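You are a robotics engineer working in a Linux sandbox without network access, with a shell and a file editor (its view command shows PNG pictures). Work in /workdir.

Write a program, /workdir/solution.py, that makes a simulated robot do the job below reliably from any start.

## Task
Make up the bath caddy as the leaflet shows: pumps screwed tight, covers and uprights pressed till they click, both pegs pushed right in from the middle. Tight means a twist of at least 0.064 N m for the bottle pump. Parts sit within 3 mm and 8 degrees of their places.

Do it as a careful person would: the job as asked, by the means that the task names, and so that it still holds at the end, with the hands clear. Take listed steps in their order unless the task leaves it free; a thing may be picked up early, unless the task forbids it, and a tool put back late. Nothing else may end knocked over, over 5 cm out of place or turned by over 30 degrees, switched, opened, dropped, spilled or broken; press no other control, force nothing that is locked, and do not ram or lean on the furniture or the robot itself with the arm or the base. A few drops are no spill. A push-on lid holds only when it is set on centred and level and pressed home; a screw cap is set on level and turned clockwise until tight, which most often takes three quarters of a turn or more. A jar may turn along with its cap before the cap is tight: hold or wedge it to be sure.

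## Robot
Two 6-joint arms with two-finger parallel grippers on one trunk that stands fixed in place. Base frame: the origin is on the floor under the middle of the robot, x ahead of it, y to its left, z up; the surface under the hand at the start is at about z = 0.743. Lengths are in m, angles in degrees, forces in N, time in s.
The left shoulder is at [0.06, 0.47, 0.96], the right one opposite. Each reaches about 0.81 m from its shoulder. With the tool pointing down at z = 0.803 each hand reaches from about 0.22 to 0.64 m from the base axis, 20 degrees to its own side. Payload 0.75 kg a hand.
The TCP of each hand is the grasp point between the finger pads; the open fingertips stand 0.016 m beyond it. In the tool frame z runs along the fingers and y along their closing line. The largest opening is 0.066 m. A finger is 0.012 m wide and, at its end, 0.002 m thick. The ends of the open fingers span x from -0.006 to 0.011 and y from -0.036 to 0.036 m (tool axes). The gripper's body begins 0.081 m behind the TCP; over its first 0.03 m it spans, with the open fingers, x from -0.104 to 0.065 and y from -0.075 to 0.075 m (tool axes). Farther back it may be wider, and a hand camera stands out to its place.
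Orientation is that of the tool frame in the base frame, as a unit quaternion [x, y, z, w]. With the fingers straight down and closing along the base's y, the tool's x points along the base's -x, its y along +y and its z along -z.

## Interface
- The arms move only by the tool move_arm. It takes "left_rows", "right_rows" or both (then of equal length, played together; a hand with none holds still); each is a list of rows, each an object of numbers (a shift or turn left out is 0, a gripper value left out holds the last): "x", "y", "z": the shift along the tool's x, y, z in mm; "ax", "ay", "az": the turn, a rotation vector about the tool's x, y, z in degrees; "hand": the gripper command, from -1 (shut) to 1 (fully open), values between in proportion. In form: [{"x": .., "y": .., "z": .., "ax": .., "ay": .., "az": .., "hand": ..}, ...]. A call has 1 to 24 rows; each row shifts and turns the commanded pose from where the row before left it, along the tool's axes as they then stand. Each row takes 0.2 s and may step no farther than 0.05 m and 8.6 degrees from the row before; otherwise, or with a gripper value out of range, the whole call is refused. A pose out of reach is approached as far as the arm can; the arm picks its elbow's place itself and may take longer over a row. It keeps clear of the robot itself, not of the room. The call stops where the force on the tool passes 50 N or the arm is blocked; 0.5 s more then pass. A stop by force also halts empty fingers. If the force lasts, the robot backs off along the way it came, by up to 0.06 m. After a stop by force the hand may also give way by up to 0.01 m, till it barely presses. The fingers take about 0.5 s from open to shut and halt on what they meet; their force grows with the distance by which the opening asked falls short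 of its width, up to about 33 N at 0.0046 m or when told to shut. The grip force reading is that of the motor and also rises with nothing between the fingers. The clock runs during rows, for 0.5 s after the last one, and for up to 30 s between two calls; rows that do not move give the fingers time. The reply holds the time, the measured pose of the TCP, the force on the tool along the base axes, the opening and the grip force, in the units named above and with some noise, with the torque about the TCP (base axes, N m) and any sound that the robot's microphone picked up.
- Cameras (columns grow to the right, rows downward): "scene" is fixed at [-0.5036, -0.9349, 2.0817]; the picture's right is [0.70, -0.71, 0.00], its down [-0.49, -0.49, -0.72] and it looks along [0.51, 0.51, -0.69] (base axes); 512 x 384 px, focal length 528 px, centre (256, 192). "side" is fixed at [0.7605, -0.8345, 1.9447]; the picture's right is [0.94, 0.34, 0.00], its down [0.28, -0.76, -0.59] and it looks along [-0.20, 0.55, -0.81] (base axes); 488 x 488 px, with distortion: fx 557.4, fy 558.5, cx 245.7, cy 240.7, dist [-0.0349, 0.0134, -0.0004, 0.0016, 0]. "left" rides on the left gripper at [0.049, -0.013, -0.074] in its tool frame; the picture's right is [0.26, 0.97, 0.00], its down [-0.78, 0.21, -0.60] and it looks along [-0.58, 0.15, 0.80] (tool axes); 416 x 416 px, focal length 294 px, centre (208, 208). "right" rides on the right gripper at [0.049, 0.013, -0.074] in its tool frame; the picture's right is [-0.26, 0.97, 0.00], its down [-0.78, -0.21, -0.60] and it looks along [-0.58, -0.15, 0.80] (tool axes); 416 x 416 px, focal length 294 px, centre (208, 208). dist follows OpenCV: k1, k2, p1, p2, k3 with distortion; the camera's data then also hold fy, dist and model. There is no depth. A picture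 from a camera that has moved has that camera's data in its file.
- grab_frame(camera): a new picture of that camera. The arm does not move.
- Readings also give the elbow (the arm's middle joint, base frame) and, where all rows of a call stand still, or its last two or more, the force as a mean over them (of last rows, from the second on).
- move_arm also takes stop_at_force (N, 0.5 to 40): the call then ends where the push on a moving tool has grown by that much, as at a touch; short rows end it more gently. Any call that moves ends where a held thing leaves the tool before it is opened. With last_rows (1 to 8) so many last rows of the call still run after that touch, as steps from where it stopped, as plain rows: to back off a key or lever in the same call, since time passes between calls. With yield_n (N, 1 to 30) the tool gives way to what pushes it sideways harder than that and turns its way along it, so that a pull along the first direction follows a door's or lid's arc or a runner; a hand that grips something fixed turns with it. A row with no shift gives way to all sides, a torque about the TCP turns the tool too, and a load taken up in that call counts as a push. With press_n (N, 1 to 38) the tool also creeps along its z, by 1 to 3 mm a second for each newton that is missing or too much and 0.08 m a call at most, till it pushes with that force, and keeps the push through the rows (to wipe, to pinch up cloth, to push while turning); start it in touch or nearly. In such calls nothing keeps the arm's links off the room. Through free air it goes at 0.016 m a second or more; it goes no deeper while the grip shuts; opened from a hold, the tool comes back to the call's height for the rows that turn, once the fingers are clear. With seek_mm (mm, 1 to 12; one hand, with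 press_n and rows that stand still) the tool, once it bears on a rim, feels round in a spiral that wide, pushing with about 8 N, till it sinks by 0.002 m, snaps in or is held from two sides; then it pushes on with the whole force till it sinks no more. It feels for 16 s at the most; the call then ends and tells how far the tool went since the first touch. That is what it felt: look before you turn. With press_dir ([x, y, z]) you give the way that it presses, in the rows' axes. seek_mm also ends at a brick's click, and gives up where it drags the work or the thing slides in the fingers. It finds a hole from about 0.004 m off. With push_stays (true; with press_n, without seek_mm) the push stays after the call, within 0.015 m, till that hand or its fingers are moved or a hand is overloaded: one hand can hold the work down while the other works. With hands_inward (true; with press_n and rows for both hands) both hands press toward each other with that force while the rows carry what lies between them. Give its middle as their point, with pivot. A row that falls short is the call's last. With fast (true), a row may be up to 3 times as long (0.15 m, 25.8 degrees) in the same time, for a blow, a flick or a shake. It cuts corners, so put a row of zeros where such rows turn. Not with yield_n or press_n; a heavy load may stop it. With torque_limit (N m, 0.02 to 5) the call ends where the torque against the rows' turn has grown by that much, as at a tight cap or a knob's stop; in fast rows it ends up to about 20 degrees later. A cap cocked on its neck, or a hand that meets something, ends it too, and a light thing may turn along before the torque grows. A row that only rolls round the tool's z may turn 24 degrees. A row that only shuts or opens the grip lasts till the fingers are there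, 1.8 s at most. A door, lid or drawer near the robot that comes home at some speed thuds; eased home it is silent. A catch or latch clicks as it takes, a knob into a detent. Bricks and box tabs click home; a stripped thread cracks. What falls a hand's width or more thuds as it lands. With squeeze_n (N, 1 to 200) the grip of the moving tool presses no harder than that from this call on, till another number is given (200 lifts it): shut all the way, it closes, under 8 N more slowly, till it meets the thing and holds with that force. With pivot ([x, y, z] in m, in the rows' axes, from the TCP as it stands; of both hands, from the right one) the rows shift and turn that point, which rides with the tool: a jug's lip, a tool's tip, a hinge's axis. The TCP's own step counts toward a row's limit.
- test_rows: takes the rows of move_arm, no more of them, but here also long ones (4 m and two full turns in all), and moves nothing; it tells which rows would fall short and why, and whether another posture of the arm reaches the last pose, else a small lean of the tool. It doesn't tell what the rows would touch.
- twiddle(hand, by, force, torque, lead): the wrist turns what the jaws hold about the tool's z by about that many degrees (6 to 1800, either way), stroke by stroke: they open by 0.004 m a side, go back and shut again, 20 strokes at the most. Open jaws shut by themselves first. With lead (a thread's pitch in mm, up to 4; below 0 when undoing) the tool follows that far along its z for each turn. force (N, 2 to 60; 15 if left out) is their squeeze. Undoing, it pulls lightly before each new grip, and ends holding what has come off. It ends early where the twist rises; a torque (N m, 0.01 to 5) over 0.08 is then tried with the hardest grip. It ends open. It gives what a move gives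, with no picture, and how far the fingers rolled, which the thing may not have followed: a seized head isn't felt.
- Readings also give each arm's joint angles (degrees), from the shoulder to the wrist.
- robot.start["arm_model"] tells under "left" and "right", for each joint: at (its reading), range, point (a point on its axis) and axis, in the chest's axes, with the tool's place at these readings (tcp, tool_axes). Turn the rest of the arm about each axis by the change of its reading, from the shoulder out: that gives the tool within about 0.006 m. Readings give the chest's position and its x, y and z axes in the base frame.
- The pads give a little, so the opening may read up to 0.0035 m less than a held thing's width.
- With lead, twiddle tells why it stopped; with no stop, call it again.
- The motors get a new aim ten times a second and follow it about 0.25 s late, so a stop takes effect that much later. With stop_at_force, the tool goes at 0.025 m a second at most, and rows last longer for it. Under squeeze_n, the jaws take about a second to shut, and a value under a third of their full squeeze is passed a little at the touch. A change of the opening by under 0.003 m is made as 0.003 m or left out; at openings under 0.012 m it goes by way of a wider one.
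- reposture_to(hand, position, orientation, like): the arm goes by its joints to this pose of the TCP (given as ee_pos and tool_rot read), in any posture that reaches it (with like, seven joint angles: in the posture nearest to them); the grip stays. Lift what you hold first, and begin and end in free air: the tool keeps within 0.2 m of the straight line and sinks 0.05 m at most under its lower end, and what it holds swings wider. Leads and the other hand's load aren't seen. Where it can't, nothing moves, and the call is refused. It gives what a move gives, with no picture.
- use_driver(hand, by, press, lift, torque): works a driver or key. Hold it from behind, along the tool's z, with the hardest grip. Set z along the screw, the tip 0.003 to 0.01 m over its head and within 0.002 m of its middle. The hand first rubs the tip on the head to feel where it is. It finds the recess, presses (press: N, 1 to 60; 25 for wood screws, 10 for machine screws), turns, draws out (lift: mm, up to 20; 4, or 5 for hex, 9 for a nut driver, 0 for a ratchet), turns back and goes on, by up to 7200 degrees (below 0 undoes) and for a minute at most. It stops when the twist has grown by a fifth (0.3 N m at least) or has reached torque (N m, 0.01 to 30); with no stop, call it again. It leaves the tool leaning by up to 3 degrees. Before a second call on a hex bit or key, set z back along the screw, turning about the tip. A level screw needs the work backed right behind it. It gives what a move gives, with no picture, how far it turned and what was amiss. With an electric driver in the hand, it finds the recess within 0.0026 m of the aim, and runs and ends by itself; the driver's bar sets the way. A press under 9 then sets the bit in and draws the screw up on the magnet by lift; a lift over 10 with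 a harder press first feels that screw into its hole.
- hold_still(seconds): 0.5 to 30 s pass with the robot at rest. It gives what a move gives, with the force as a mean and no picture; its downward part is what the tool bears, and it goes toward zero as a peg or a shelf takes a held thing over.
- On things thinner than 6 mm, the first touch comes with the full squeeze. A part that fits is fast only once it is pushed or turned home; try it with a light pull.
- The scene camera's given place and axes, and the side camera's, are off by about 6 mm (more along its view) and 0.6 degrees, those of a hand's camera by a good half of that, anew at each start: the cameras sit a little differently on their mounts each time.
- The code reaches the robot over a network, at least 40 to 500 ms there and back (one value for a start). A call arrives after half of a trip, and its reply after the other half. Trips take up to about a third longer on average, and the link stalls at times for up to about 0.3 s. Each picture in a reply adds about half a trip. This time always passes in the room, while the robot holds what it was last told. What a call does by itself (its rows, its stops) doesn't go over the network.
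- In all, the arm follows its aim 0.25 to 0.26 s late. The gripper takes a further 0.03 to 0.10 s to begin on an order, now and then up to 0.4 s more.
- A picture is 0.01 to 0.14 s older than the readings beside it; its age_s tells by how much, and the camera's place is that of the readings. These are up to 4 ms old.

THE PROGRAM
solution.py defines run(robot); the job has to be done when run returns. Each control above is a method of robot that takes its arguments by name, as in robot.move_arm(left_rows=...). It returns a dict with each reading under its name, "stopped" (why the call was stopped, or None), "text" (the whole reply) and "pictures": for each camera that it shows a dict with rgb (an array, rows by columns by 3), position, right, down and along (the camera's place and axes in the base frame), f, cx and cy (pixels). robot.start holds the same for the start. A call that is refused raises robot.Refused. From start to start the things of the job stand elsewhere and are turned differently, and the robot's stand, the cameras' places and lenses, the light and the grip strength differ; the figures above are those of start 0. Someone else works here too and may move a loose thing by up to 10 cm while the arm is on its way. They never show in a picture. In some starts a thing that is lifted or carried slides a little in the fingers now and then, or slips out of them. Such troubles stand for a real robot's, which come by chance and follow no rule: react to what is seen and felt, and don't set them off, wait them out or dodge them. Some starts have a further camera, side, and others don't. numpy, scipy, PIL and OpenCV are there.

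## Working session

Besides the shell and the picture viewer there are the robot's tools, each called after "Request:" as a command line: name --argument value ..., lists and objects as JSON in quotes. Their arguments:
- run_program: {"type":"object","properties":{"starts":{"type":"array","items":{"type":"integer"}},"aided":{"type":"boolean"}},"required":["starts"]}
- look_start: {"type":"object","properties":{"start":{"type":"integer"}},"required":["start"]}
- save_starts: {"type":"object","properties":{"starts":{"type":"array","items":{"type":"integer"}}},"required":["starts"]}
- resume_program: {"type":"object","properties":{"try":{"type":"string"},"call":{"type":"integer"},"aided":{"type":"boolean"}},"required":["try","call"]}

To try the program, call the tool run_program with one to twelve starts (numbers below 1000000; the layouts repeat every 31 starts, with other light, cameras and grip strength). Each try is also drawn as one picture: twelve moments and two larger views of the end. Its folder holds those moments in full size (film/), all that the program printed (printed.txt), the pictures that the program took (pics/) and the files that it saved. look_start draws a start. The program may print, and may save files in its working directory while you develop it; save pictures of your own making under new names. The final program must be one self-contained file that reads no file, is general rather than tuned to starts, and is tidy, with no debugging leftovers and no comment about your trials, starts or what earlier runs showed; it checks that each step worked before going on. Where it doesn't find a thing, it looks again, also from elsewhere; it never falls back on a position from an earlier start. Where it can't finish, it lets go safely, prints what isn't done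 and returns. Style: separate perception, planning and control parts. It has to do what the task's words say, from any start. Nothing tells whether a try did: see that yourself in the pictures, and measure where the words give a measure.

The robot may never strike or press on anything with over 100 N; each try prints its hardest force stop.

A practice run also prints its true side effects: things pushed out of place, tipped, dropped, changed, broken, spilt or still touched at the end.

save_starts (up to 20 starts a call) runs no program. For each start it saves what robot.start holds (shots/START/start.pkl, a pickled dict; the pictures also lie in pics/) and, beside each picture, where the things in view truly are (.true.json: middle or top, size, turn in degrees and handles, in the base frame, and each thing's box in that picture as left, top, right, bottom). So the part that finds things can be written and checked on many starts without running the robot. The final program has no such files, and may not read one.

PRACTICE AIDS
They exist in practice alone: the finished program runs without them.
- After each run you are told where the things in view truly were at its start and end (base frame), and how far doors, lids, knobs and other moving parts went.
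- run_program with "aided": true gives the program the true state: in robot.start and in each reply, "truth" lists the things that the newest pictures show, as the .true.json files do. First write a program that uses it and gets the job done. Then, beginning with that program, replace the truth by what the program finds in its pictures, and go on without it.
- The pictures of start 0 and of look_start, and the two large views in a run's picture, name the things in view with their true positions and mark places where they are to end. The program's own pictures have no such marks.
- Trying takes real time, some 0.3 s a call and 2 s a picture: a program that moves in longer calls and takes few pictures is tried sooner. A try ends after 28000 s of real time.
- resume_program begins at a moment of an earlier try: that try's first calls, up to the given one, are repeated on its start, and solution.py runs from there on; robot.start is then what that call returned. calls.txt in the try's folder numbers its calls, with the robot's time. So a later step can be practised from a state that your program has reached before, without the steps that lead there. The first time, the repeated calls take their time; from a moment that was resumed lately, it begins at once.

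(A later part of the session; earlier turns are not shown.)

```bash
cd /workdir && wc -l src/* && cat src/00_header* src/10_geometry* src/20_kinematics*
```

```text
   27 src/00_header.py
   90 src/10_geometry.py
  176 src/20_kinematics.py
  111 src/30_shapes.py
  193 src/35_parts.py
  207 src/40_views.py
  112 src/42_calibrate.py
  188 src/44_detect.py
   71 src/48_world.py
  117 src/50_paths.py
  257 src/54_grasps.py
  119 src/60_arm.py
   67 src/70_hands.py
 1735 total
"""Make up the bath caddy as its leaflet shows, with two arms and the cameras on their hands.

The file has five parts: geometry and models, perception, planning, control, and the task itself.
Lengths are in metres and angles in degrees, except in the part drawings, which are in millimetres.
"""
import functools
import heapq
import itertools
from collections import Counter
from dataclasses import dataclass, field

import cv2
import numpy as np
from scipy import ndimage
from scipy.spatial import ConvexHull
from scipy.spatial.transform import Rotation

cv2.setNumThreads(1)

MM = 0.001
HANDS = ("left", "right")
SIDE = {"left": 1, "right": -1}
OTHER = {"left": "right", "right": "left"}


class Trouble(Exception):
    """A step did not go as planned."""
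# ======================================================================================================
# Geometry
# ======================================================================================================

def unit(v):
    v = np.asarray(v, float)
    return v / np.maximum(np.linalg.norm(v, axis=-1, keepdims=True), 1e-12)


def wrap(angle, period=360.0):
    return (angle + period / 2) % period - period / 2


def turn(axis, angle):
    """Pose(s) turned about the x, y or z axis."""
    angle = np.radians(angle)
    i = "xyz".index(axis)
    j, k = (i + 1) % 3, (i + 2) % 3
    T = np.zeros(np.shape(angle) + (4, 4))
    T[..., i, i] = T[..., 3, 3] = 1
    T[..., j, j] = T[..., k, k] = np.cos(angle)
    T[..., k, j] = np.sin(angle)
    T[..., j, k] = -np.sin(angle)
    return T


def shift(x=0.0, y=0.0, z=0.0):
    """Pose(s) shifted along the axes."""
    T = np.zeros(np.broadcast(x, y, z).shape + (4, 4)) + np.eye(4)
    T[..., 0, 3], T[..., 1, 3], T[..., 2, 3] = x, y, z
    return T


def inverse(T):
    out = np.zeros_like(T)
    out[..., :3, :3] = np.swapaxes(T[..., :3, :3], -1, -2)
    out[..., :3, 3] = -np.einsum("...ji,...j->...i", T[..., :3, :3], T[..., :3, 3])
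    out[..., 3, 3] = 1
    return out


def carry(T, points):
    """Points moved by the pose(s) T."""
    points = np.asarray(points, float)
    moved = points @ np.swapaxes(T[..., :3, :3], -1, -2)
    return moved + (T[..., None, :3, 3] if points.ndim > 1 else T[..., :3, 3])


def screw(x):
    """Pose from a shift (m) and a rotation vector (rad)."""
    T = shift(*x[:3])
    T[:3, :3] = Rotation.from_rotvec(x[3:]).as_matrix()
    return T


def unscrew(T):
    return np.r_[T[:3, 3], Rotation.from_matrix(T[:3, :3]).as_rotvec()]


def about(point, T):
    """The motion T carried out about a point instead of the origin."""
    return shift(*point) @ T @ shift(*-np.asarray(point))


def angle_between(a, b):
    return np.degrees(np.arccos(np.clip(np.sum(unit(a) * unit(b), -1), -1, 1)))


def heading(v):
    return np.degrees(np.arctan2(v[..., 1], v[..., 0]))


def swing(a, b):
    """The least turn that takes direction a to direction b."""
    return screw(np.r_[0, 0, 0, unit(np.cross(a, b)) * np.radians(angle_between(a, b))])


def blend(A, B, shares):
    """Poses on the straight way from A to B."""
    step = unscrew(inverse(A) @ B)
    return np.array([A @ screw(step * share) for share in shares])


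def respace(points, marks, wanted):
    """Points at the wanted marks along a polyline whose corners lie at the given marks."""
    return np.stack([np.interp(wanted, marks, column) for column in np.transpose(points)], 1)


UP = np.array([0.0, 0.0, 1.0])
TOOL_DOWN = np.diag([-1.0, 1.0, -1.0, 1.0])
# ======================================================================================================
# Arm model
# ======================================================================================================

UPPER_ARM = (0.05955, 0.3)
FOREARM = 0.3
WRIST_TO_TCP = 0.1997
JOINT_AXES = "zyyxyx"
LINKS = (shift(), shift(), shift(UPPER_ARM[0], 0, UPPER_ARM[1]) @ turn("y", -90), shift(FOREARM), shift(), shift(),
         shift(WRIST_TO_TCP) @ turn("y", 90))
JOINT_SIGNS = {"left": np.array([-1, 1, 1, -1, 1, -1]), "right": np.ones(6)}


def shoulder(hand):
    return np.array([0.06, 0.47 * SIDE[hand], 0.96])


def link_frames(hand, q, errors=(np.eye(4),) * 6):
    """The frames in which the six joints turn, then the tool's, for one posture or many."""
    q = np.asarray(q, float)
    T, frames = shift(*shoulder(hand)), []
    for i, axis in enumerate(JOINT_AXES):
        frames.append(T @ (LINKS[i] @ errors[i]))
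        T = frames[-1] @ turn(axis, q[..., i])
    return frames + [T @ LINKS[6]]


def forward(hand, q):
    return link_frames(hand, q)[-1]


def joint_axes(hand, q):
    """A point on each joint's axis, the axes' directions, and the tool's pose."""
    frames = link_frames(hand, q)
    points = np.array([frame[:3, 3] for frame in frames[:6]])
    axes = np.array([frame[:3, "xyz".index(axis)] for frame, axis in zip(frames, JOINT_AXES)])
    return points, axes, frames[6]


def jacobian(hand, q):
    """The tool's shift (m) and turn (rad) in the base frame for a degree of each joint."""
    points, axes, tool = joint_axes(hand, q)
    return np.radians(np.vstack([np.cross(axes, tool[:3, 3] - points).T, axes.T]))


def pose_gap(A, B):
    """The shift and the turn, in the base frame, that take pose A to pose B."""
    return np.r_[B[:3, 3] - A[:3, 3], unscrew(B @ inverse(A))[3:]]


def joint_step(hand, q, A, B):
    """The small change of posture q that moves the tool from A to B."""
    return np.linalg.lstsq(jacobian(hand, q), pose_gap(A, B), rcond=1e-3)[0]


def posture(hand, T):
    """Joint angles, elbow up, for tool pose(s); NaN where out of reach."""
    upper = np.hypot(*UPPER_ARM)
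    crank = np.degrees(np.arctan2(*UPPER_ARM))
    wrist = T[..., :3, 3] - T[..., :3, 2] * WRIST_TO_TCP - shoulder(hand)
    span = np.linalg.norm(wrist, axis=-1)
    with np.errstate(invalid="ignore"):
        rise = np.arccos((upper ** 2 + span ** 2 - FOREARM ** 2) / (2 * upper * span))
        bend = np.arccos((upper ** 2 + FOREARM ** 2 - span ** 2) / (2 * upper * FOREARM))
    q0 = heading(wrist)
    q1 = np.degrees(np.arctan2(np.hypot(wrist[..., 0], wrist[..., 1]), wrist[..., 2]) - rise) - crank
    q2 = 180 - np.degrees(bend) + crank
    M = turn("y", 90 - q1 - q2) @ turn("z", -q0) @ T @ turn("y", -90)
    q3 = np.degrees(np.arctan2(M[..., 1, 0], -M[..., 2, 0]))
    q4 = np.degrees(np.arccos(np.clip(M[..., 0, 0], -1, 1)))
    q5 = np.degrees(np.arctan2(M[..., 0, 1], M[..., 0, 2]))
    return np.stack([q0, q1, q2, q3, q4, q5], -1)


def joint_margin(q):
    """Degrees by which postures stay clear of the joint stops, a straight elbow and a straight wrist."""
    low = np.array([-150, -70, 28, -168, 16, -168])
    high = np.array([150, 64, 165, 168, 116, 168])
    return np.nan_to_num(np.minimum(q - low, high - q).min(-1), nan=-99.0)


def steps_between(hand, postures):
    """The shifts (mm) and turns (degrees), along the tool's own axes, from each posture to the next."""
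    poses = forward(hand, postures)
    steps = inverse(poses[:-1]) @ poses[1:]
    return steps[:, :3, 3] / MM, Rotation.from_matrix(steps[:, :3, :3]).as_rotvec(degrees=True)


def measure_path(hand, postures, stride, twist):
    """A path's postures, close together, and how far along each is in steps of stride mm or twist degrees."""
    count = len(postures)
    postures = respace(postures, np.arange(count), np.linspace(0, count - 1, (count - 1) * (60 // count + 2) + 1))
    shifts, turns = (np.linalg.norm(steps, axis=1) for steps in steps_between(hand, postures))
    swings = np.maximum(turns, 0.7 * np.abs(np.diff(postures, axis=0)).max(1))
    return postures, np.r_[0, np.cumsum(np.maximum(shifts / stride, swings / twist) + 1e-9)]


def droop(hand, q):
    """Degrees by which the arm's own weight pulls its soft joints from their command."""
    points, axes, tool = joint_axes(hand, q)
    fore = points[3] - points[2]
    links = ((0.8, (points[1] + points[2]) / 2), (0.32, points[2] + 0.35 * fore), (0.41, points[2] + 0.85 * fore),
             (0.12, points[3] + 0.05 * tool[:3, 2]), (0.45, points[3] + 0.11 * tool[:3, 2] - 0.02 * tool[:3, 0]))
    torque = np.zeros(6)
    for count, (mass, centre) in enumerate(links, 2):
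        torque[:count] += np.sum(axes * np.cross(centre - points, -9.81 * mass * UP), 1)[:count]
    return torque * [0, 0.17, 0.15, 1.0, 0.6, 0]


def pose_from(position, axes):
    T = shift(*position)
    T[:3, :3] = axes.as_matrix()
    return T


def read_tool(hand, reply):
    return pose_from(reply[f"{hand}_ee_pos"], Rotation.from_quat(reply[f"{hand}_tool_rot"]))


def read_camera(picture):
    axes = np.array([picture["right"], picture["down"], picture["along"]]).T
    return pose_from(picture["position"], Rotation.from_matrix(axes))


def read_joints(hand, reply):
    """The motors' angles, made finer than their rounded readings with the help of the tool's pose."""
    q = np.array(reply[f"{hand}_joint angles"], float)[[0, 1, 3, 4, 5, 6]] * JOINT_SIGNS[hand]
    miss = pose_gap(forward(hand, q), read_tool(hand, reply))
    weight = np.repeat([1 / 0.00007, 1 / 0.0008], 3)
    system = np.vstack([jacobian(hand, q) * weight[:, None], np.eye(6) / 0.04])
    return q + np.linalg.lstsq(system, np.r_[miss * weight, np.zeros(6)], rcond=None)[0]


class Calibration:
    """How an arm and its camera truly lie, given the motors' readings.

    The errors are a small screw before each joint and one at the camera, then each joint's flex under weight.
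    """

    def __init__(self, hand, given_mount):
        self.hand, self.given_mount = hand, given_mount
        spread = np.tile([0.5 * MM] * 3 + [0.07] * 3, (7, 1))
        spread[0] = [2 * MM] * 3 + [0.2] * 3
        spread[6] = [3 * MM, 3 * MM, 6 * MM, 0.3, 0.3, 0.3]
        for i, (axis, offset) in enumerate(zip(JOINT_AXES, (1.2, 0.7, 0.7, 3, 3, 3))):
            spread[i, 3 + "xyz".index(axis)] = offset
        spread[:, 3:] = np.radians(spread[:, 3:])
        self.spread = np.r_[spread.ravel(), np.full(6, 0.4)]
        self.errors = np.zeros(len(self.spread))
        self.correct(0.0)

    def correct(self, step):
        self.errors += step
        screws = [screw(x) for x in self.errors[:42].reshape(7, 6)]
        self.links, self.mount = screws[:6], self.given_mount @ screws[6]

    def frames(self, motors):
        return link_frames(self.hand, motors + self.errors[42:] * droop(self.hand, motors), self.links)

    def tool(self, motors):
        return self.frames(motors)[-1]

    def motors_for(self, q):
        """The motor angles that truly put the tool where the ideal arm has it in posture q."""
        motors = q.copy()
        for _ in range(3):
            motors += joint_step(self.hand, q, self.tool(motors), forward(self.hand, q))
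        return motors

    def sensitivity(self, motors, points, pulls):
        """Change of measured edge positions with each error; pulls are their gradients in space."""
        frames = self.frames(motors)
        frames[-1] = frames[-1] @ self.mount
        columns = [np.c_[pulls @ F[:3, :3], np.cross(points - F[:3, 3], pulls) @ F[:3, :3]] for F in frames]
        joints = np.stack([columns[i][:, 3 + "xyz".index(axis)] for i, axis in enumerate(JOINT_AXES)], 1)
        return -np.hstack(columns + [joints * np.radians(droop(self.hand, motors))])
```

```bash
cd /workdir && cat src/30_shapes* src/35_parts*
```

```text
# ======================================================================================================
# Solid models
# ======================================================================================================

def block(x, y, z):
    """Corners of a box; each side is a (from, to) pair or a length about zero."""
    spans = [side if np.ndim(side) else (-side / 2, side / 2) for side in (x, y, z)]
    return np.array(list(itertools.product(*spans)), float)


def circle(diameter, z, sides=24):
    angle = np.arange(sides) * 2 * np.pi / sides
    return np.c_[np.cos(angle) * diameter / 2, np.sin(angle) * diameter / 2, np.full(sides, float(z))]


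def drum(diameter, bottom, top, sides=24):
    return np.vstack([circle(diameter, bottom, sides), circle(diameter, top, sides)])


def rim(x, y, length, width, z):
    """A level rectangle, as a closed outline."""
    return np.array([[x + i * length / 2, y + j * width / 2, z] for i, j in ((-1, -1), (1, -1), (1, 1), (-1, 1))])


def skin(solids, pitch):
    """Points all over the faces of convex solids, about pitch apart and with the corners among them."""
    points = list(solids)
    for corners in solids:
        for a, b, c in corners[ConvexHull(corners).simplices]:
            n = 1 + int(2 * np.linalg.norm([a - b, b - c, c - a], axis=1).max() / pitch)
            points.append([a + (b - a) * i / n + (c - a) * j / n for i in range(n + 1) for j in range(n + 1 - i)])
    points, kept = np.vstack(points), []
    while len(points):
        kept.append(points[0])
        points = points[np.linalg.norm(points - points[0], axis=1) > 0.8 * pitch]
    return np.array(kept) * MM


class Shape:
    """A union of convex solids, with the edges that a camera sees on it and points all over its skin.

    Solids are given by their corners; marks are closed outlines on a face, such as the rim of a pocket.
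    """

    def __init__(self, solids, marks=(), pitch=4.0):
        hulls = [ConvexHull(corners * MM) for corners in solids]
        faces = [np.unique(hull.equations.round(7), axis=0) for hull in hulls]
        self.solids = [hull.points for hull in hulls]
        self.planes = np.vstack(faces)
        self.first_plane = np.cumsum([0] + [len(planes) for planes in faces[:-1]])
        edges = [edge for hull in hulls for edge in self._hull_edges(hull)]
        for outline in marks:
            normal = unit(np.cross(outline[1] - outline[0], outline[2] - outline[1]))
            edges += [(a * MM, b * MM, normal, normal) for a, b in zip(outline, np.roll(outline, -1, 0))]
        self._sample_edges(edges, pitch * MM)
        corners = np.vstack(self.solids)
        scatter = np.random.default_rng(0).uniform(corners.min(0), corners.max(0), (1000, 3))
        self.core = scatter[self.distance(scatter) < -MM][:80]
        self.skin = skin(solids, max(6.0, np.ptp(corners, axis=0).max() / MM / 18))
        self.resize(1.0)

    @staticmethod
    def _hull_edges(hull):
        for i, (corners, neighbours) in enumerate(zip(hull.simplices, hull.neighbors)):
            for opposite, j in enumerate(neighbours):
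                normals = hull.equations[[i, j], :3]
                if i < j and normals[0] @ normals[1] < 0.9995:
                    yield (*hull.points[np.delete(corners, opposite)], *normals)

    def _sample_edges(self, edges, pitch):
        rows = []
        for a, b, normal, other in edges:
            count = max(1, round(np.linalg.norm(b - a) / pitch))
            rows += [(a + (b - a) * (i + 0.5) / count, unit(b - a), normal, other) for i in range(count)]
        points, tangents, normals, others = np.swapaxes(np.array(rows), 0, 1)
        bend = np.sum(normals * others, 1)
        mark = bend > 0.9999
        probes = [points + 0.3 * MM * unit(v) for v in (normals - others, others - normals, normals + others)]
        keep = mark | np.all([self.distance(probe) > 0 for probe in probes], 0)
        self.points, self.tangents = points[keep], tangents[keep]
        self.normals = np.stack([normals[keep], others[keep]])
        self.sharp = (mark | (bend < 0.6))[keep]

    def resize(self, factor):
        self.points, self.core, self.skin = self.points * factor, self.core * factor, self.skin * factor
        self.planes = self.planes * [1, 1, 1, factor]
        self.solids = [corners * factor for corners in self.solids]
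        self.corners = np.vstack(self.solids)
        self.middle = (self.corners.min(0) + self.corners.max(0)) / 2
        self.radius = np.linalg.norm(self.corners - self.middle, axis=1).max()

    def distance(self, points):
        """A lower bound of each point's distance from the shape, negative inside."""
        heights = points @ self.planes[:, :3].T + self.planes[:, 3]
        return np.maximum.reduceat(heights, self.first_plane, -1).min(-1)

    def hides(self, points, eye):
        """Which of the points the shape hides from the eye."""
        start = points @ self.planes[:, :3].T + self.planes[:, 3]
        slope = self.planes[:, :3] @ eye + self.planes[:, 3] - start + 1e-12
        crossing = -start / slope
        enter = np.maximum.reduceat(np.where(slope < 0, crossing, 0), self.first_plane, 1)
        leave = np.minimum.reduceat(np.where(slope > 0, crossing, 1), self.first_plane, 1)
        return (np.maximum(enter, 0) < np.minimum(leave, 1)).any(1)

    def edges_facing(self, eye):
        """Indices of the edge points that face the eye, and which of them lie on an outline."""
        front = np.sum(self.normals * unit(eye - self.points), -1)
        outline = (front[0] > 0) != (front[1] > 0)
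        index = np.flatnonzero(outline | (self.sharp & (front.min(0) > 0.15)))
        return index, outline[index]
# ======================================================================================================
# The kit, drawn in millimetres at its nominal size; each part's z points up as it sits in the caddy
# ======================================================================================================

@dataclass(eq=False)
class Rest:
    """A way in which a thing can lie or stand."""
    attitude: np.ndarray = field(default_factory=shift)
    period: float = 360     # it looks the same again after this turn about the vertical; 0 if it is round
    lift: float = 0         # height of its lowest point over the table
    hidden: float = 0       # height up to which a rack may hide it
    firm: bool = True       # whether a flat face fixes its height and tilt


@dataclass(eq=False)
class Pinch:
    """A place where the fingers can take a thing."""
    point: tuple
    axis: str               # the thing's axis along which the fingers close
    width: float
    cost: float = 0.0


@dataclass(eq=False)
class Kind:
    """A sort of thing: how it looks, how it can lie and how it is held."""
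    name: str
    shape: Shape
    colours: tuple
    period: float           # it is the same again after this turn about its z; 0 if it is round
    rests: tuple
    pinches: tuple = ()
    squeeze: float = 200


@dataclass(eq=False)
class Thing:
    kind: Kind
    pose: np.ndarray
    rest: Rest = None
    score: float = 0.0      # how well the pictures last bore it out
    seat: np.ndarray = None     # its proper pose on the base, once it is part of the caddy

    @property
    def shape(self):
        return self.kind.shape

    @property
    def middle(self):
        return carry(self.pose, self.shape.middle)

    @property
    def corners(self):
        return carry(self.pose, self.shape.corners)

    def distance(self, points):
        return self.shape.distance(carry(inverse(self.pose), points))


def solid(name, corners, pose=np.eye(4)):
    """A thing that is known by its outline alone."""
    return Thing(Kind(name, Shape([corners], pitch=500), (), 360, ()), pose)


def base_kind():
    rims = [rim(0, 0, 49.8, 9.5, 26)]
    for s in (-1, 1):
        rims += [rim(108 * s, 0, 13, 27, 26), rim(0, 38 * s, 51.8, 29.7, 26)]
        rims += [rim(62 * s, 38 * t, 43.8, 43.8, 26) for t in (-1, 1)]
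    shape = Shape([block(256.3, 140.3, (0, 28))], rims, 6)
    return Kind("base", shape, ("wood",), 180, (Rest(period=180),), (Pinch((0, 0, 19), "y", 46.3),))


def pump_rack_kind():
    holes = [rim(x, 0, 9.5, 9.5, 66) for _, x in SLOTS["pump rack"]]
    shape = Shape([block(250.5, 36.2, (0, 66))], holes, 6)
    return Kind("pump rack", shape, ("wood", "brown", "orange"), 180, (Rest(period=180),))


def token_rack_kind():
    slots = [rim(-85, 0, 14.5, 28.4, 25.5), rim(-20, 0, 14.5, 28.4, 25.5), rim(65, 0, 52, 12.4, 25.5)]
    shape = Shape([block(230.3, 52.2, (0, 25.7))], slots, 6)
    return Kind("token rack", shape, ("wood", "brown", "orange"), 360, (Rest(),))


def leaflet_kind():
    board = np.vstack([block((0, 12), 435, (0, 0.1)), block((163, 164), 435, (285, 285.1))])
    colours = ("white", "wood", "brown", "orange", "black")
    return Kind("leaflet", Shape([board], pitch=10), colours, 360, (Rest(),))


def token_kind():
    shape = Shape([np.vstack([block(48, 8, (0, 58)), block(2, 8, (58, 69.7))])], pitch=3)
    rests = (Rest(period=180, lift=4, hidden=28, firm=False), Rest(turn("x", 90)))
    pinches = (Pinch((0, 0, 52), "y", 8), Pinch((0, 0, 44), "x", 48, 1.0))
    return Kind("token", shape, ("orange", "yellow", "brown", "red", "wood"), 180, rests, pinches)


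def soap_kind(colour):
    rests = (Rest(period=180), Rest(turn("x", 90), 180), Rest(turn("y", 90), 180))
    pinches = (Pinch((0, 0, 44), "y", 28), Pinch((0, 0, 44), "x", 49.8, 0.4))
    return Kind(f"{colour} soap", Shape([block(49.8, 28, (0, 59.4))]), (colour,), 180, rests, pinches, 18)


def bottle_kind(colour):
    shape = Shape([block(41, 41, (0, 65.7)), drum(31.5, 65.7, 73.7), drum(18.4, 73.7, 87.8)], [circle(12.2, 87.8)])
    pinches = (Pinch((0, 0, 52), "y", 42),)
    return Kind(f"{colour} bottle", shape, (colour,), 90, (Rest(period=90), Rest(turn("x", 90))), pinches, 18)


def pump_kind():
    shape = Shape([drum(4.2, 0, 59), drum(26.4, 59, 76.2), drum(8.2, 76.2, 83), drum(16, 83, 97.2)], pitch=3)
    rests = (Rest(period=0, lift=6.5, hidden=66, firm=False), Rest(turn("y", 91), firm=False),
             Rest(turn("y", 104), firm=False))
    pinches = (Pinch((0, 0, 68.5), "y", 26), Pinch((0, 0, 42), "y", 4.2, 2.5))
    return Kind("pump", shape, ("white",), 0, rests, pinches, 18)


def cover_kind():
    rests = (Rest(period=0), Rest(turn("y", 90), 180))
    pinches = (Pinch((0, 0, 36), "y", 38.2), Pinch((0, 0, 24), "y", 38.2, 0.4))
    return Kind("cover", Shape([drum(38.6, 0, 50.4)]), ("white",), 0, rests, pinches, 11)


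def upright_kind():
    hole = [np.c_[np.full(4, 5.8 * s), rim(0, 163.6, 9.5, 9.3, 0)[::s, :2]] for s in (-1, 1)]
    shape = Shape([block(11.7, 26.1, (0, 22)), block(15.8, 34.2, (22, 147)), block(11.6, 24.2, (147, 176.5))], hole, 3)
    rests = (Rest(turn("y", 90)), Rest(period=180, hidden=28, firm=False), Rest(turn("x", 90)))
    pinches = (Pinch((0, 0, 115), "y", 34), Pinch((0, 0, 137), "y", 34, 0.3), Pinch((0, 0, 90), "y", 34, 0.2),
               Pinch((0, 0, 50), "y", 34, 1.5), Pinch((0, 0, 130), "x", 16))
    return Kind("upright", shape, ("wood",), 180, rests, pinches)


def handle_kind():
    slots = [rim(108 * s, 0, 13.4, 25.2, 11.8) for s in (-1, 1)]
    pinches = tuple(Pinch((x, 0, 6.5), "y", 38, abs(x) / 30) for x in (0, -25, 25))
    return Kind("handle", Shape([block(260, 38, (0, 11.8))], slots, 5), ("brown",), 180, (Rest(period=180),), pinches)


def peg_kind():
    shank = np.vstack([block((0, 18.3), 8.1, (0, 8)), block((18.3, 24.9), 4.1, (0, 4))])
    shape = Shape([block((-21.8, 0), 13.9, (0, 16.2)), shank], pitch=2)
    rests = (Rest(), Rest(turn("x", 90)), Rest(turn("x", -90)), Rest(turn("x", 180)))
    return Kind("peg", shape, ("red",), 360, rests, (Pinch((-14, 0, 11), "y", 14), Pinch((-12, 0, 8), "z", 16.2)))


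SLOTS = {"pump rack": [("pump", 65.2 * i) for i in (-1.5, -0.5, 0.5, 1.5)],
         "token rack": [("upright", -85), ("upright", -20), ("token", 65)]}
KINDS = {kind.name: kind for kind in (
    base_kind(), leaflet_kind(), pump_rack_kind(), token_rack_kind(), handle_kind(),
    *map(bottle_kind, ("yellow", "green", "pink", "blue")), *map(soap_kind, ("black", "orange")),
    upright_kind(), token_kind(), peg_kind(), cover_kind(), pump_kind())}
COUNT = {"upright": 2, "peg": 2, "pump": 4, "cover": 4}


@dataclass(eq=False)
class Place:
    """Where the leaflet puts a part: x runs along the base to the right, y to its back."""
    part: str
    position: tuple
    gates: tuple            # heights over the place at which the part has to enter something on its way down
    host: str = "base"      # what it goes into or onto
    spin: float = 0
    proud: float = 0        # how much higher it stands until it is screwed or pressed home
    short: float = 0        # how far back along its own x it is set down, to be slid home from there

    def seat(self, scale):
        return shift(*np.array(self.position) * MM * scale) @ turn("z", self.spin)

    def landing(self, scale):
        return self.seat(scale) @ shift(-self.short * MM * scale, 0, self.proud * MM * scale)


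BOTTLE_POCKETS = {"blue": (-62, 38), "pink": (62, 38), "green": (-62, -38), "yellow": (62, -38)}
LEAFLET = (
    [Place("token", (0, 0, 6.3), (22,))],
    [Place("black soap", (0, -38, 6.3), (22,)), Place("orange soap", (0, 38, 6.3), (22,))],
    [Place(f"{colour} bottle", (*pocket, 6.3), (22,)) for colour, pocket in BOTTLE_POCKETS.items()],
    [Place("pump", (*pocket, 21), (67, 8), "bottle", proud=6) for pocket in BOTTLE_POCKETS.values()],
    [Place("cover", (*pocket, 74.2), (43, 22, 5), "bottle", proud=0.8) for pocket in BOTTLE_POCKETS.values()],
    [Place("upright", (108 * s, 0, 6), (21,), proud=1) for s in (-1, 1)],
    [Place("handle", (0, 0, 153), (30,), "upright")],
    [Place("peg", (102.2 * s, 0, 164.8), (), "upright", spin=90 - 90 * s, short=30) for s in (-1, 1)],
)


def finger_solids(opening):
    """The two fingers in the tool frame (mm), for an opening in metres."""
    sections = [block(x, y, (z, z)) for x, y, z in (
        ((-1.5, 8.5), (0, 1.2), 16.6), ((-17, 16.5), (3.5, 19.5), -24), ((-26, 29), (5.5, 26), -44),
        ((-29, 29), (5.5, 26), -56), ((-22, 22), (5.5, 26), -73))]
    pieces = [np.vstack(pair) + [0, opening / MM / 2, 0] for pair in zip(sections, sections[1:])]
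    return [piece * [1, s, 1] for piece in pieces for s in (-1, 1)]
```

```bash
cd /workdir && cat src/40_views* src/42_calibrate*
```

```text
# ======================================================================================================
# Perception: pictures, and fitting models to their edges
# ======================================================================================================

# Tints against the mat: log red over green, log blue over green, and log brightness.
TINTS = {
    "mat": [(0, 0, 0), (0, 0, -0.5), (-0.05, 0.02, -1.0)],
    "white": [(0.17, -0.12, 0.7), (0.13, -0.08, 0.3)],
    "black": [(0.14, -0.08, -0.35), (0.14, -0.08, -0.9)],
    "wood": [(0.3, -0.4, 0.7), (0.36, -0.62, 0.4), (0.36, -0.55, 0.0)],
    "brown": [(0.39, -0.25, -0.1), (0.35, -0.3, -0.7)],
    "orange": [(0.6, -0.85, 0.2), (0.58, -0.5, 0.2), (0.65, -1.15, 0.0)],
    "red": [(0.85, -0.25, -0.1), (0.95, -0.5, -0.3)],
    "yellow": [(0.35, -1.15, 0.1), (0.4, -1.8, -0.2)],
    "green": [(-0.25, -0.65, -0.3)],
    "pink": [(0.66, 0.06, 0.2)],
    "blue": [(-0.08, 0.42, -0.45), (-0.4, 0.42, -0.7), (-0.2, 0.2, -0.2)],
}
LABELS = ["unseen", *TINTS]
TINT_WEIGHT = np.float32([1.0, 0.8, 0.25])


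def log_colour(rgb):
    return np.log(rgb.astype(np.float32) + 12) @ np.float32([[1, -1, 0], [0, -1, 1], [1 / 3] * 3]).T


def sample(image, pixels, method=cv2.INTER_LINEAR):
    """The image's values at an array of (column, row) places."""
    flat = pixels.reshape(len(pixels), -1, 2).astype(np.float32)
    return cv2.remap(image, flat, None, method).reshape(pixels.shape[:-1] + image.shape[2:])


class View:
    """One picture of a hand's camera, with the camera's place."""

    def __init__(self, picture, hand, motors, opening):
        self.image = cv2.GaussianBlur(np.asarray(picture["rgb"], np.uint8), (0, 0), 0.6)
        self.focal, self.centre = picture["f"], np.array([picture["cx"], picture["cy"]]) - 0.5
        self.hand, self.motors, self.opening = hand, motors, opening
        self.labels = None

    def locate(self, calibration):
        """Place the camera by its arm's calibration, and note how far each pixel is from the fingers."""
        free = np.zeros(self.image.shape[:2], np.uint8)
        free[1:-1, 1:-1] = 1
        self.place(calibration.mount)
        for corners in finger_solids(self.opening):
            cv2.fillConvexPoly(free, cv2.convexHull(self.project(corners * MM).round().astype(np.int32)), 0)
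        self.room = np.clip(cv2.distanceTransform(free, cv2.DIST_L2, 3) - 3, 0, 255).astype(np.uint8)
        return self.place(calibration.tool(self.motors) @ calibration.mount)

    def place(self, camera):
        self.camera, self.to_camera, self.eye = camera, inverse(camera), camera[:3, 3]
        return self

    def project(self, points):
        local = carry(self.to_camera, points)
        return local[..., :2] / np.maximum(local[..., 2:], 0.004) * self.focal + self.centre

    def room_at(self, points):
        return sample(self.room, self.project(points), cv2.INTER_NEAREST)

    def label(self, mat):
        """Name each pixel's colour, given the mat's colour in this camera."""
        tint = log_colour(self.image) - np.float32(mat)
        on_mat = (np.abs(tint[..., :2]).max(-1) < 0.04) & (self.room > 0)
        if on_mat.mean() > 0.05:
            tint[..., 2] -= np.clip(np.percentile(tint[on_mat, 2], 60), -0.35, 0.35)
        centres = np.float32([tint for tints in TINTS.values() for tint in tints]) * TINT_WEIGHT
        owners = np.uint8([LABELS.index(name) for name, tints in TINTS.items() for _ in tints])
        nearness = (tint * TINT_WEIGHT).reshape(-1, 3) @ centres.T - 0.5 * np.sum(centres ** 2, 1)
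        self.labels = owners[nearness.argmax(1)].reshape(self.room.shape) * (self.room > 0)
        return self


def mat_colour(views, table):
    """The colour of the bluish mat in one camera's pictures of the table."""
    ground = np.array([(x, y, table) for x in np.arange(0.35, 0.75, 0.02) for y in np.arange(-0.5, 0.5, 0.02)])
    colours = np.vstack([log_colour(sample(view.image, view.project(ground)))[view.room_at(ground) > 0]
                         for view in views])
    blueness = colours[:, 1] - colours[:, 0]
    return np.median(colours[np.abs(blueness - np.percentile(blueness, 70)) < 0.08], 0)


def unhidden(points, eye, things):
    """Which of the points can be seen from the eye past the things."""
    seen = np.ones(len(points), bool)
    if not len(points):
        return seen
    points = points + unit(eye - points) * 3.5 * MM
    middle = points.mean(0)
    spread = np.linalg.norm(points - middle, axis=1).max()
    for thing in things:
        offset, sight = thing.middle - middle, unit(eye - middle)
        if np.linalg.norm(offset - sight * max(offset @ sight, 0)) < spread + thing.shape.radius:
            to_thing = inverse(thing.pose)
            seen[seen] = ~thing.shape.hides(carry(to_thing, points[seen]), carry(to_thing, eye))
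    return seen


class Edges:
    """The edges that a view shows within some pixels of where a thing's model puts them."""

    def __init__(self, view, thing, others, reach):
        self.view, self.thing = view, thing
        index, outline = thing.shape.edges_facing(carry(inverse(thing.pose), view.eye))
        points = carry(thing.pose, thing.shape.points[index])
        seen = view.room_at(points) > min(reach, 3)
        seen[seen] = unhidden(points[seen], view.eye, [thing] + [other for other in others if other is not thing])
        self.index, self.outline = index[seen], outline[seen]
        self.count = len(self.index)
        if self.count:
            self._search(points[seen], reach)

    def _search(self, points, reach):
        pixels = self.view.project(points)
        tangents = self.thing.shape.tangents[self.index] @ self.thing.pose[:3, :3].T
        along = unit(self.view.project(points + tangents * MM) - pixels)
        self.across = along[:, ::-1] * [1, -1]
        steps = np.arange(-reach - 1, reach + 1.01, 0.5)
        line = pixels[:, None] + self.across[:, None] * steps[:, None]
        before, on, after = (sample(self.view.image, line + along[:, None] * k).astype(np.float32) for k in (-1, 0, 1))
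        profile = (before + on + after) / 3
        slope = np.linalg.norm(profile[:, 2:] - profile[:, :-2], axis=2)
        skew = np.linalg.norm(after - before, axis=2)[:, 2:-2] / 2
        left, centre, right = slope[:, :-2], slope[:, 1:-1], slope[:, 2:]
        peaks = centre * ((centre >= left) & (centre >= right) & (centre > 1.5 * skew))
        best = np.arange(self.count), (peaks / (1 + (steps[2:-2] / reach) ** 2)).argmax(1)
        fine = 0.25 * (left - right)[best] / np.minimum((left - 2 * centre + right)[best], -1e-6)
        self.pixels = pixels + self.across * (steps[2:-2][best[1]] + np.clip(fine, -0.3, 0.3))[:, None]
        self.weight = np.clip((peaks[best] - 3) / 7, 0, 1)

    def linearised(self):
        """The model's points, the gradients of their pixel positions across the edges, and the misses."""
        view = self.view
        points = carry(self.thing.pose, self.thing.shape.points[self.index])
        local = carry(view.to_camera, points)
        pixels = local[:, :2] / local[:, 2:] * view.focal
        pulls = np.c_[self.across * view.focal, -np.sum(self.across * pixels, 1)] / local[:, 2:]
        return points, pulls @ view.camera[:3, :3].T, np.sum((self.pixels - view.centre - pixels) * self.across, 1)

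    def hits(self):
        """For each point, how surely the picture has an edge within a pixel or half a millimetre of it."""
        _, pulls, miss = self.linearised()
        return self.weight * (np.abs(miss) < np.maximum(1.0, 0.6 * MM * np.linalg.norm(pulls, axis=1)))


def find_edges(views, things, others, reach):
    found = (Edges(view, thing, others, reach) for view in views for thing in things)
    return [edges for edges in found if edges.count > 3]


def edge_support(found):
    """The share of the modelled edges that the pictures bear out; outlines count most."""
    if not found:
        return 0.0
    importance = np.concatenate([np.where(edges.outline, 1.0, 0.4) for edges in found])
    return float(np.concatenate([edges.hits() for edges in found]) @ importance / (importance.sum() + 5))


def robust_step(system, miss, weight, tolerance, spread, so_far):
    """One Gauss-Newton step that discounts outliers; spread is the prior's, so_far the way already gone."""
    step = np.zeros(system.shape[1])
    for slack in (3, 1.5, 1, 1):
        trust = weight / (1 + ((miss - system @ step) / (tolerance * slack)) ** 2)
        normal = system.T @ (system * trust[:, None]) + np.diag(spread ** -2.0)
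        step = np.linalg.solve(normal, system.T @ (trust * miss) - so_far / spread ** 2)
    return step


def leeway(across=10.0, up=0.001, tilt=0.001, spin=15.0):
    """Prior spread of a pose: millimetres across and up, degrees of tilt and of spin."""
    return np.r_[np.array([across, across, up]) * MM, np.radians([tilt, tilt, spin])]


def fit_things(things, views, others, spread, reaches=(5, 3, 2), frame=None):
    """Move the things, as one body, onto the edges in the views; returns the edges' support.

    The spread holds along and about the axes of the frame, by default an upright one in the first thing's middle.
    """
    frame = shift(*things[0].middle) if frame is None else frame
    so_far, found = np.zeros(6), []
    for reach in reaches:
        found = find_edges(views, things, [*things, *others], reach)
        if not found:
            break
        points, pulls, miss = map(np.concatenate, zip(*(edges.linearised() for edges in found)))
        points, pulls = carry(inverse(frame), points), pulls @ frame[:3, :3]
        weight = np.concatenate([edges.weight for edges in found])
        step = robust_step(np.c_[pulls, np.cross(points, pulls)], miss, weight, reach / 4, spread, so_far)
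        so_far += step
        for thing in things:
            thing.pose = frame @ screw(step) @ inverse(frame) @ thing.pose
    return edge_support(found)


def best_views(thing, views, count):
    """The views that show most of a thing, from close by and from different sides."""
    points = carry(thing.pose, thing.shape.points[::max(1, len(thing.shape.points) // 30)])
    sights = np.array([view.eye for view in views]) - thing.middle
    merit = np.array([np.mean(view.room_at(points) > 1) for view in views]) / np.linalg.norm(sights, axis=1)
    chosen = []
    while len(chosen) < count and merit.max() > 0:
        chosen.append(merit.argmax())
        merit *= np.clip(angle_between(sights, sights[chosen[-1]]) / 25, 0.3, 1)
        merit[chosen[-1]] = 0
    return [views[i] for i in chosen]
# ======================================================================================================
# Perception: calibrating the arms on the kit itself
# ======================================================================================================

def flatten(view, image, corner, size, cell, height, method=cv2.INTER_LINEAR):
    """An image as it lies on a level plane: rows run along y and columns along x from the corner."""
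    lens = np.array([[view.focal, 0, view.centre[0]], [0, view.focal, view.centre[1]], [0, 0, 1]])
    plane = np.array([[cell, 0, corner[0]], [0, cell, corner[1]], [0, 0, height], [0, 0, 1]])
    mapping = lens @ view.to_camera[:3] @ plane
    flat = cv2.warpPerspective(image, mapping, size, flags=method | cv2.WARP_INVERSE_MAP)
    flat[np.add.outer(np.arange(size[1]) * mapping[2, 1], np.arange(size[0]) * mapping[2, 0]) < -mapping[2, 2]] = 0
    return flat


@functools.cache
def base_patterns():
    """The base from above, light with dark pockets on a dark ground, in 4 mm cells at every turn."""
    drawing = np.zeros((340, 340), np.float32)
    patches = [(0, 0, 286, 170, -1), (0, 0, 256, 140, 1), (0, 0, 50, 9, -1)]
    for s in (-1, 1):
        patches += [(108 * s, 0, 13, 27, -1), (0, 38 * s, 52, 30, -1), (62 * s, 38, 44, 44, -1),
                    (62 * s, -38, 44, 44, -1)]
    for *outline, shade in patches:
        cv2.fillPoly(drawing, [np.int32(rim(*outline, 0)[:, :2] + 170)], shade)
    patterns = {}
    for yaw in range(0, 180, 6):
        turned = cv2.warpAffine(drawing, cv2.getRotationMatrix2D((170, 170), -yaw, 1), drawing.shape)
        patterns[yaw] = cv2.resize(turned, (85, 85), interpolation=cv2.INTER_AREA) * 16 / np.abs(drawing).sum()
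    return patterns


def sight_base(view, table):
    """The base as a single, uncalibrated view has it, with the support of its edges."""
    red = view.image[..., 0].astype(np.float32)
    dark, light = np.percentile(red[view.room > 10], [15, 95])
    shades = np.clip((red - 0.4 * dark - 0.6 * light) / 35, -1, 1).astype(np.float32) * (view.room > 10)
    best, pose = 0.25, None
    for height in table + np.array([0.005, 0.03, 0.055]):
        flat = flatten(view, shades, (0.1, -0.42), (190, 210), 4 * MM, height)
        for yaw, pattern in base_patterns().items():
            _, score, _, (i, j) = cv2.minMaxLoc(cv2.matchTemplate(flat, pattern, cv2.TM_CCORR))
            if score > best:
                best = score
                pose = shift(0.1 + (i + 42) * 4 * MM, -0.42 + (j + 42) * 4 * MM, height - 28 * MM) @ turn("z", yaw)
    if pose is None:
        return 0.0, None
    base = Thing(KINDS["base"], pose, KINDS["base"].rests[0])
    return fit_things([base], [view], [], leeway(20, 20, 8, 15), (10, 8, 6, 4, 3, 2)), base


def adjust(world, found, tolerance):
    """One step of fitting both arms' errors, the table's height, the kit's size and the things' places."""
    things = list({id(edges.thing): edges.thing for edges in found}.values())
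    calibrations = [world.calibration[hand] for hand in HANDS]
    width = len(calibrations[0].errors)
    rows, misses, weights = [], [], []
    for edges in found:
        keep = slice(None, None, max(1, edges.count // 60))
        points, pulls, miss = (values[keep] for values in edges.linearised())
        row = np.zeros((len(miss), 2 * width + 2 + 3 * len(things)))
        arm, place = HANDS.index(edges.view.hand), 2 * width + 2 + 3 * things.index(edges.thing)
        lever = points - edges.thing.pose[:3, 3]
        row[:, arm * width:(arm + 1) * width] = calibrations[arm].sensitivity(edges.view.motors, points, pulls)
        row[:, 2 * width:2 * width + 2] = np.c_[pulls[:, 2], np.sum(lever * pulls, 1)]
        row[:, place:place + 3] = np.c_[pulls[:, :2], np.cross(lever, pulls)[:, 2]]
        rows.append(row)
        misses.append(miss)
        weights.append(edges.weight[keep])
    free = np.zeros(2 + 3 * len(things))
    step = robust_step(np.vstack(rows), np.concatenate(misses), np.concatenate(weights), tolerance,
                       np.concatenate([c.spread for c in calibrations] + [free + 0.1]),
                       np.concatenate([c.errors for c in calibrations] + [free]))
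    left, right, (rise, growth), moves = np.split(step, [width, 2 * width, 2 * width + 2])
    calibrations[0].correct(left)
    calibrations[1].correct(right)
    for thing, (x, y, spin) in zip(things, moves.reshape(-1, 3)):
        thing.pose = shift(x, y) @ about(thing.pose[:3, 3], turn("z", np.degrees(spin))) @ thing.pose
    world.rescale(rise, 1 + growth)
    for view in {id(edges.view): edges.view for edges in found}.values():
        calibration = world.calibration[view.hand]
        view.place(calibration.tool(view.motors) @ calibration.mount)


def calibrate_on_base(world, views):
    """Bring both arms' views of the base into agreement; False if too few of them show it."""
    sightings = [(view, base) for view in views for support, base in [sight_base(view, world.table)] if support > 0.6]
    if min(sum(view.hand == hand for view, _ in sightings) for hand in HANDS) < 5:
        return False
    first = sightings[0][1]
    world.base = Thing(first.kind, shift(*first.pose[:2, 3], world.table) @ turn("z", heading(first.pose[:, 0])),
                       first.rest)
    world.things = [world.base]
    found = []
    for view, base in sightings:
        if base.pose[:, 0] @ world.base.pose[:, 0] < 0:
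            base.pose = base.pose @ turn("z", 180)
        found.append(Edges(view, base, [], 2))
        found[-1].thing = world.base
    for tolerance in (50, 10, 3, 1, 0.6):
        adjust(world, found, tolerance)
    return True


def refine_calibration(world, views):
    """Fit the arms' errors to everything known that lies flat on the table."""
    things = [thing for thing in world.things if thing.rest.firm and thing.kind.name != "leaflet"]
    for reach in (3, 2):
        for view in views:
            view.locate(world.calibration[view.hand])
        adjust(world, find_edges(views, things, world.things, reach), reach / 4)
    for view in views:
        view.locate(world.calibration[view.hand])
```

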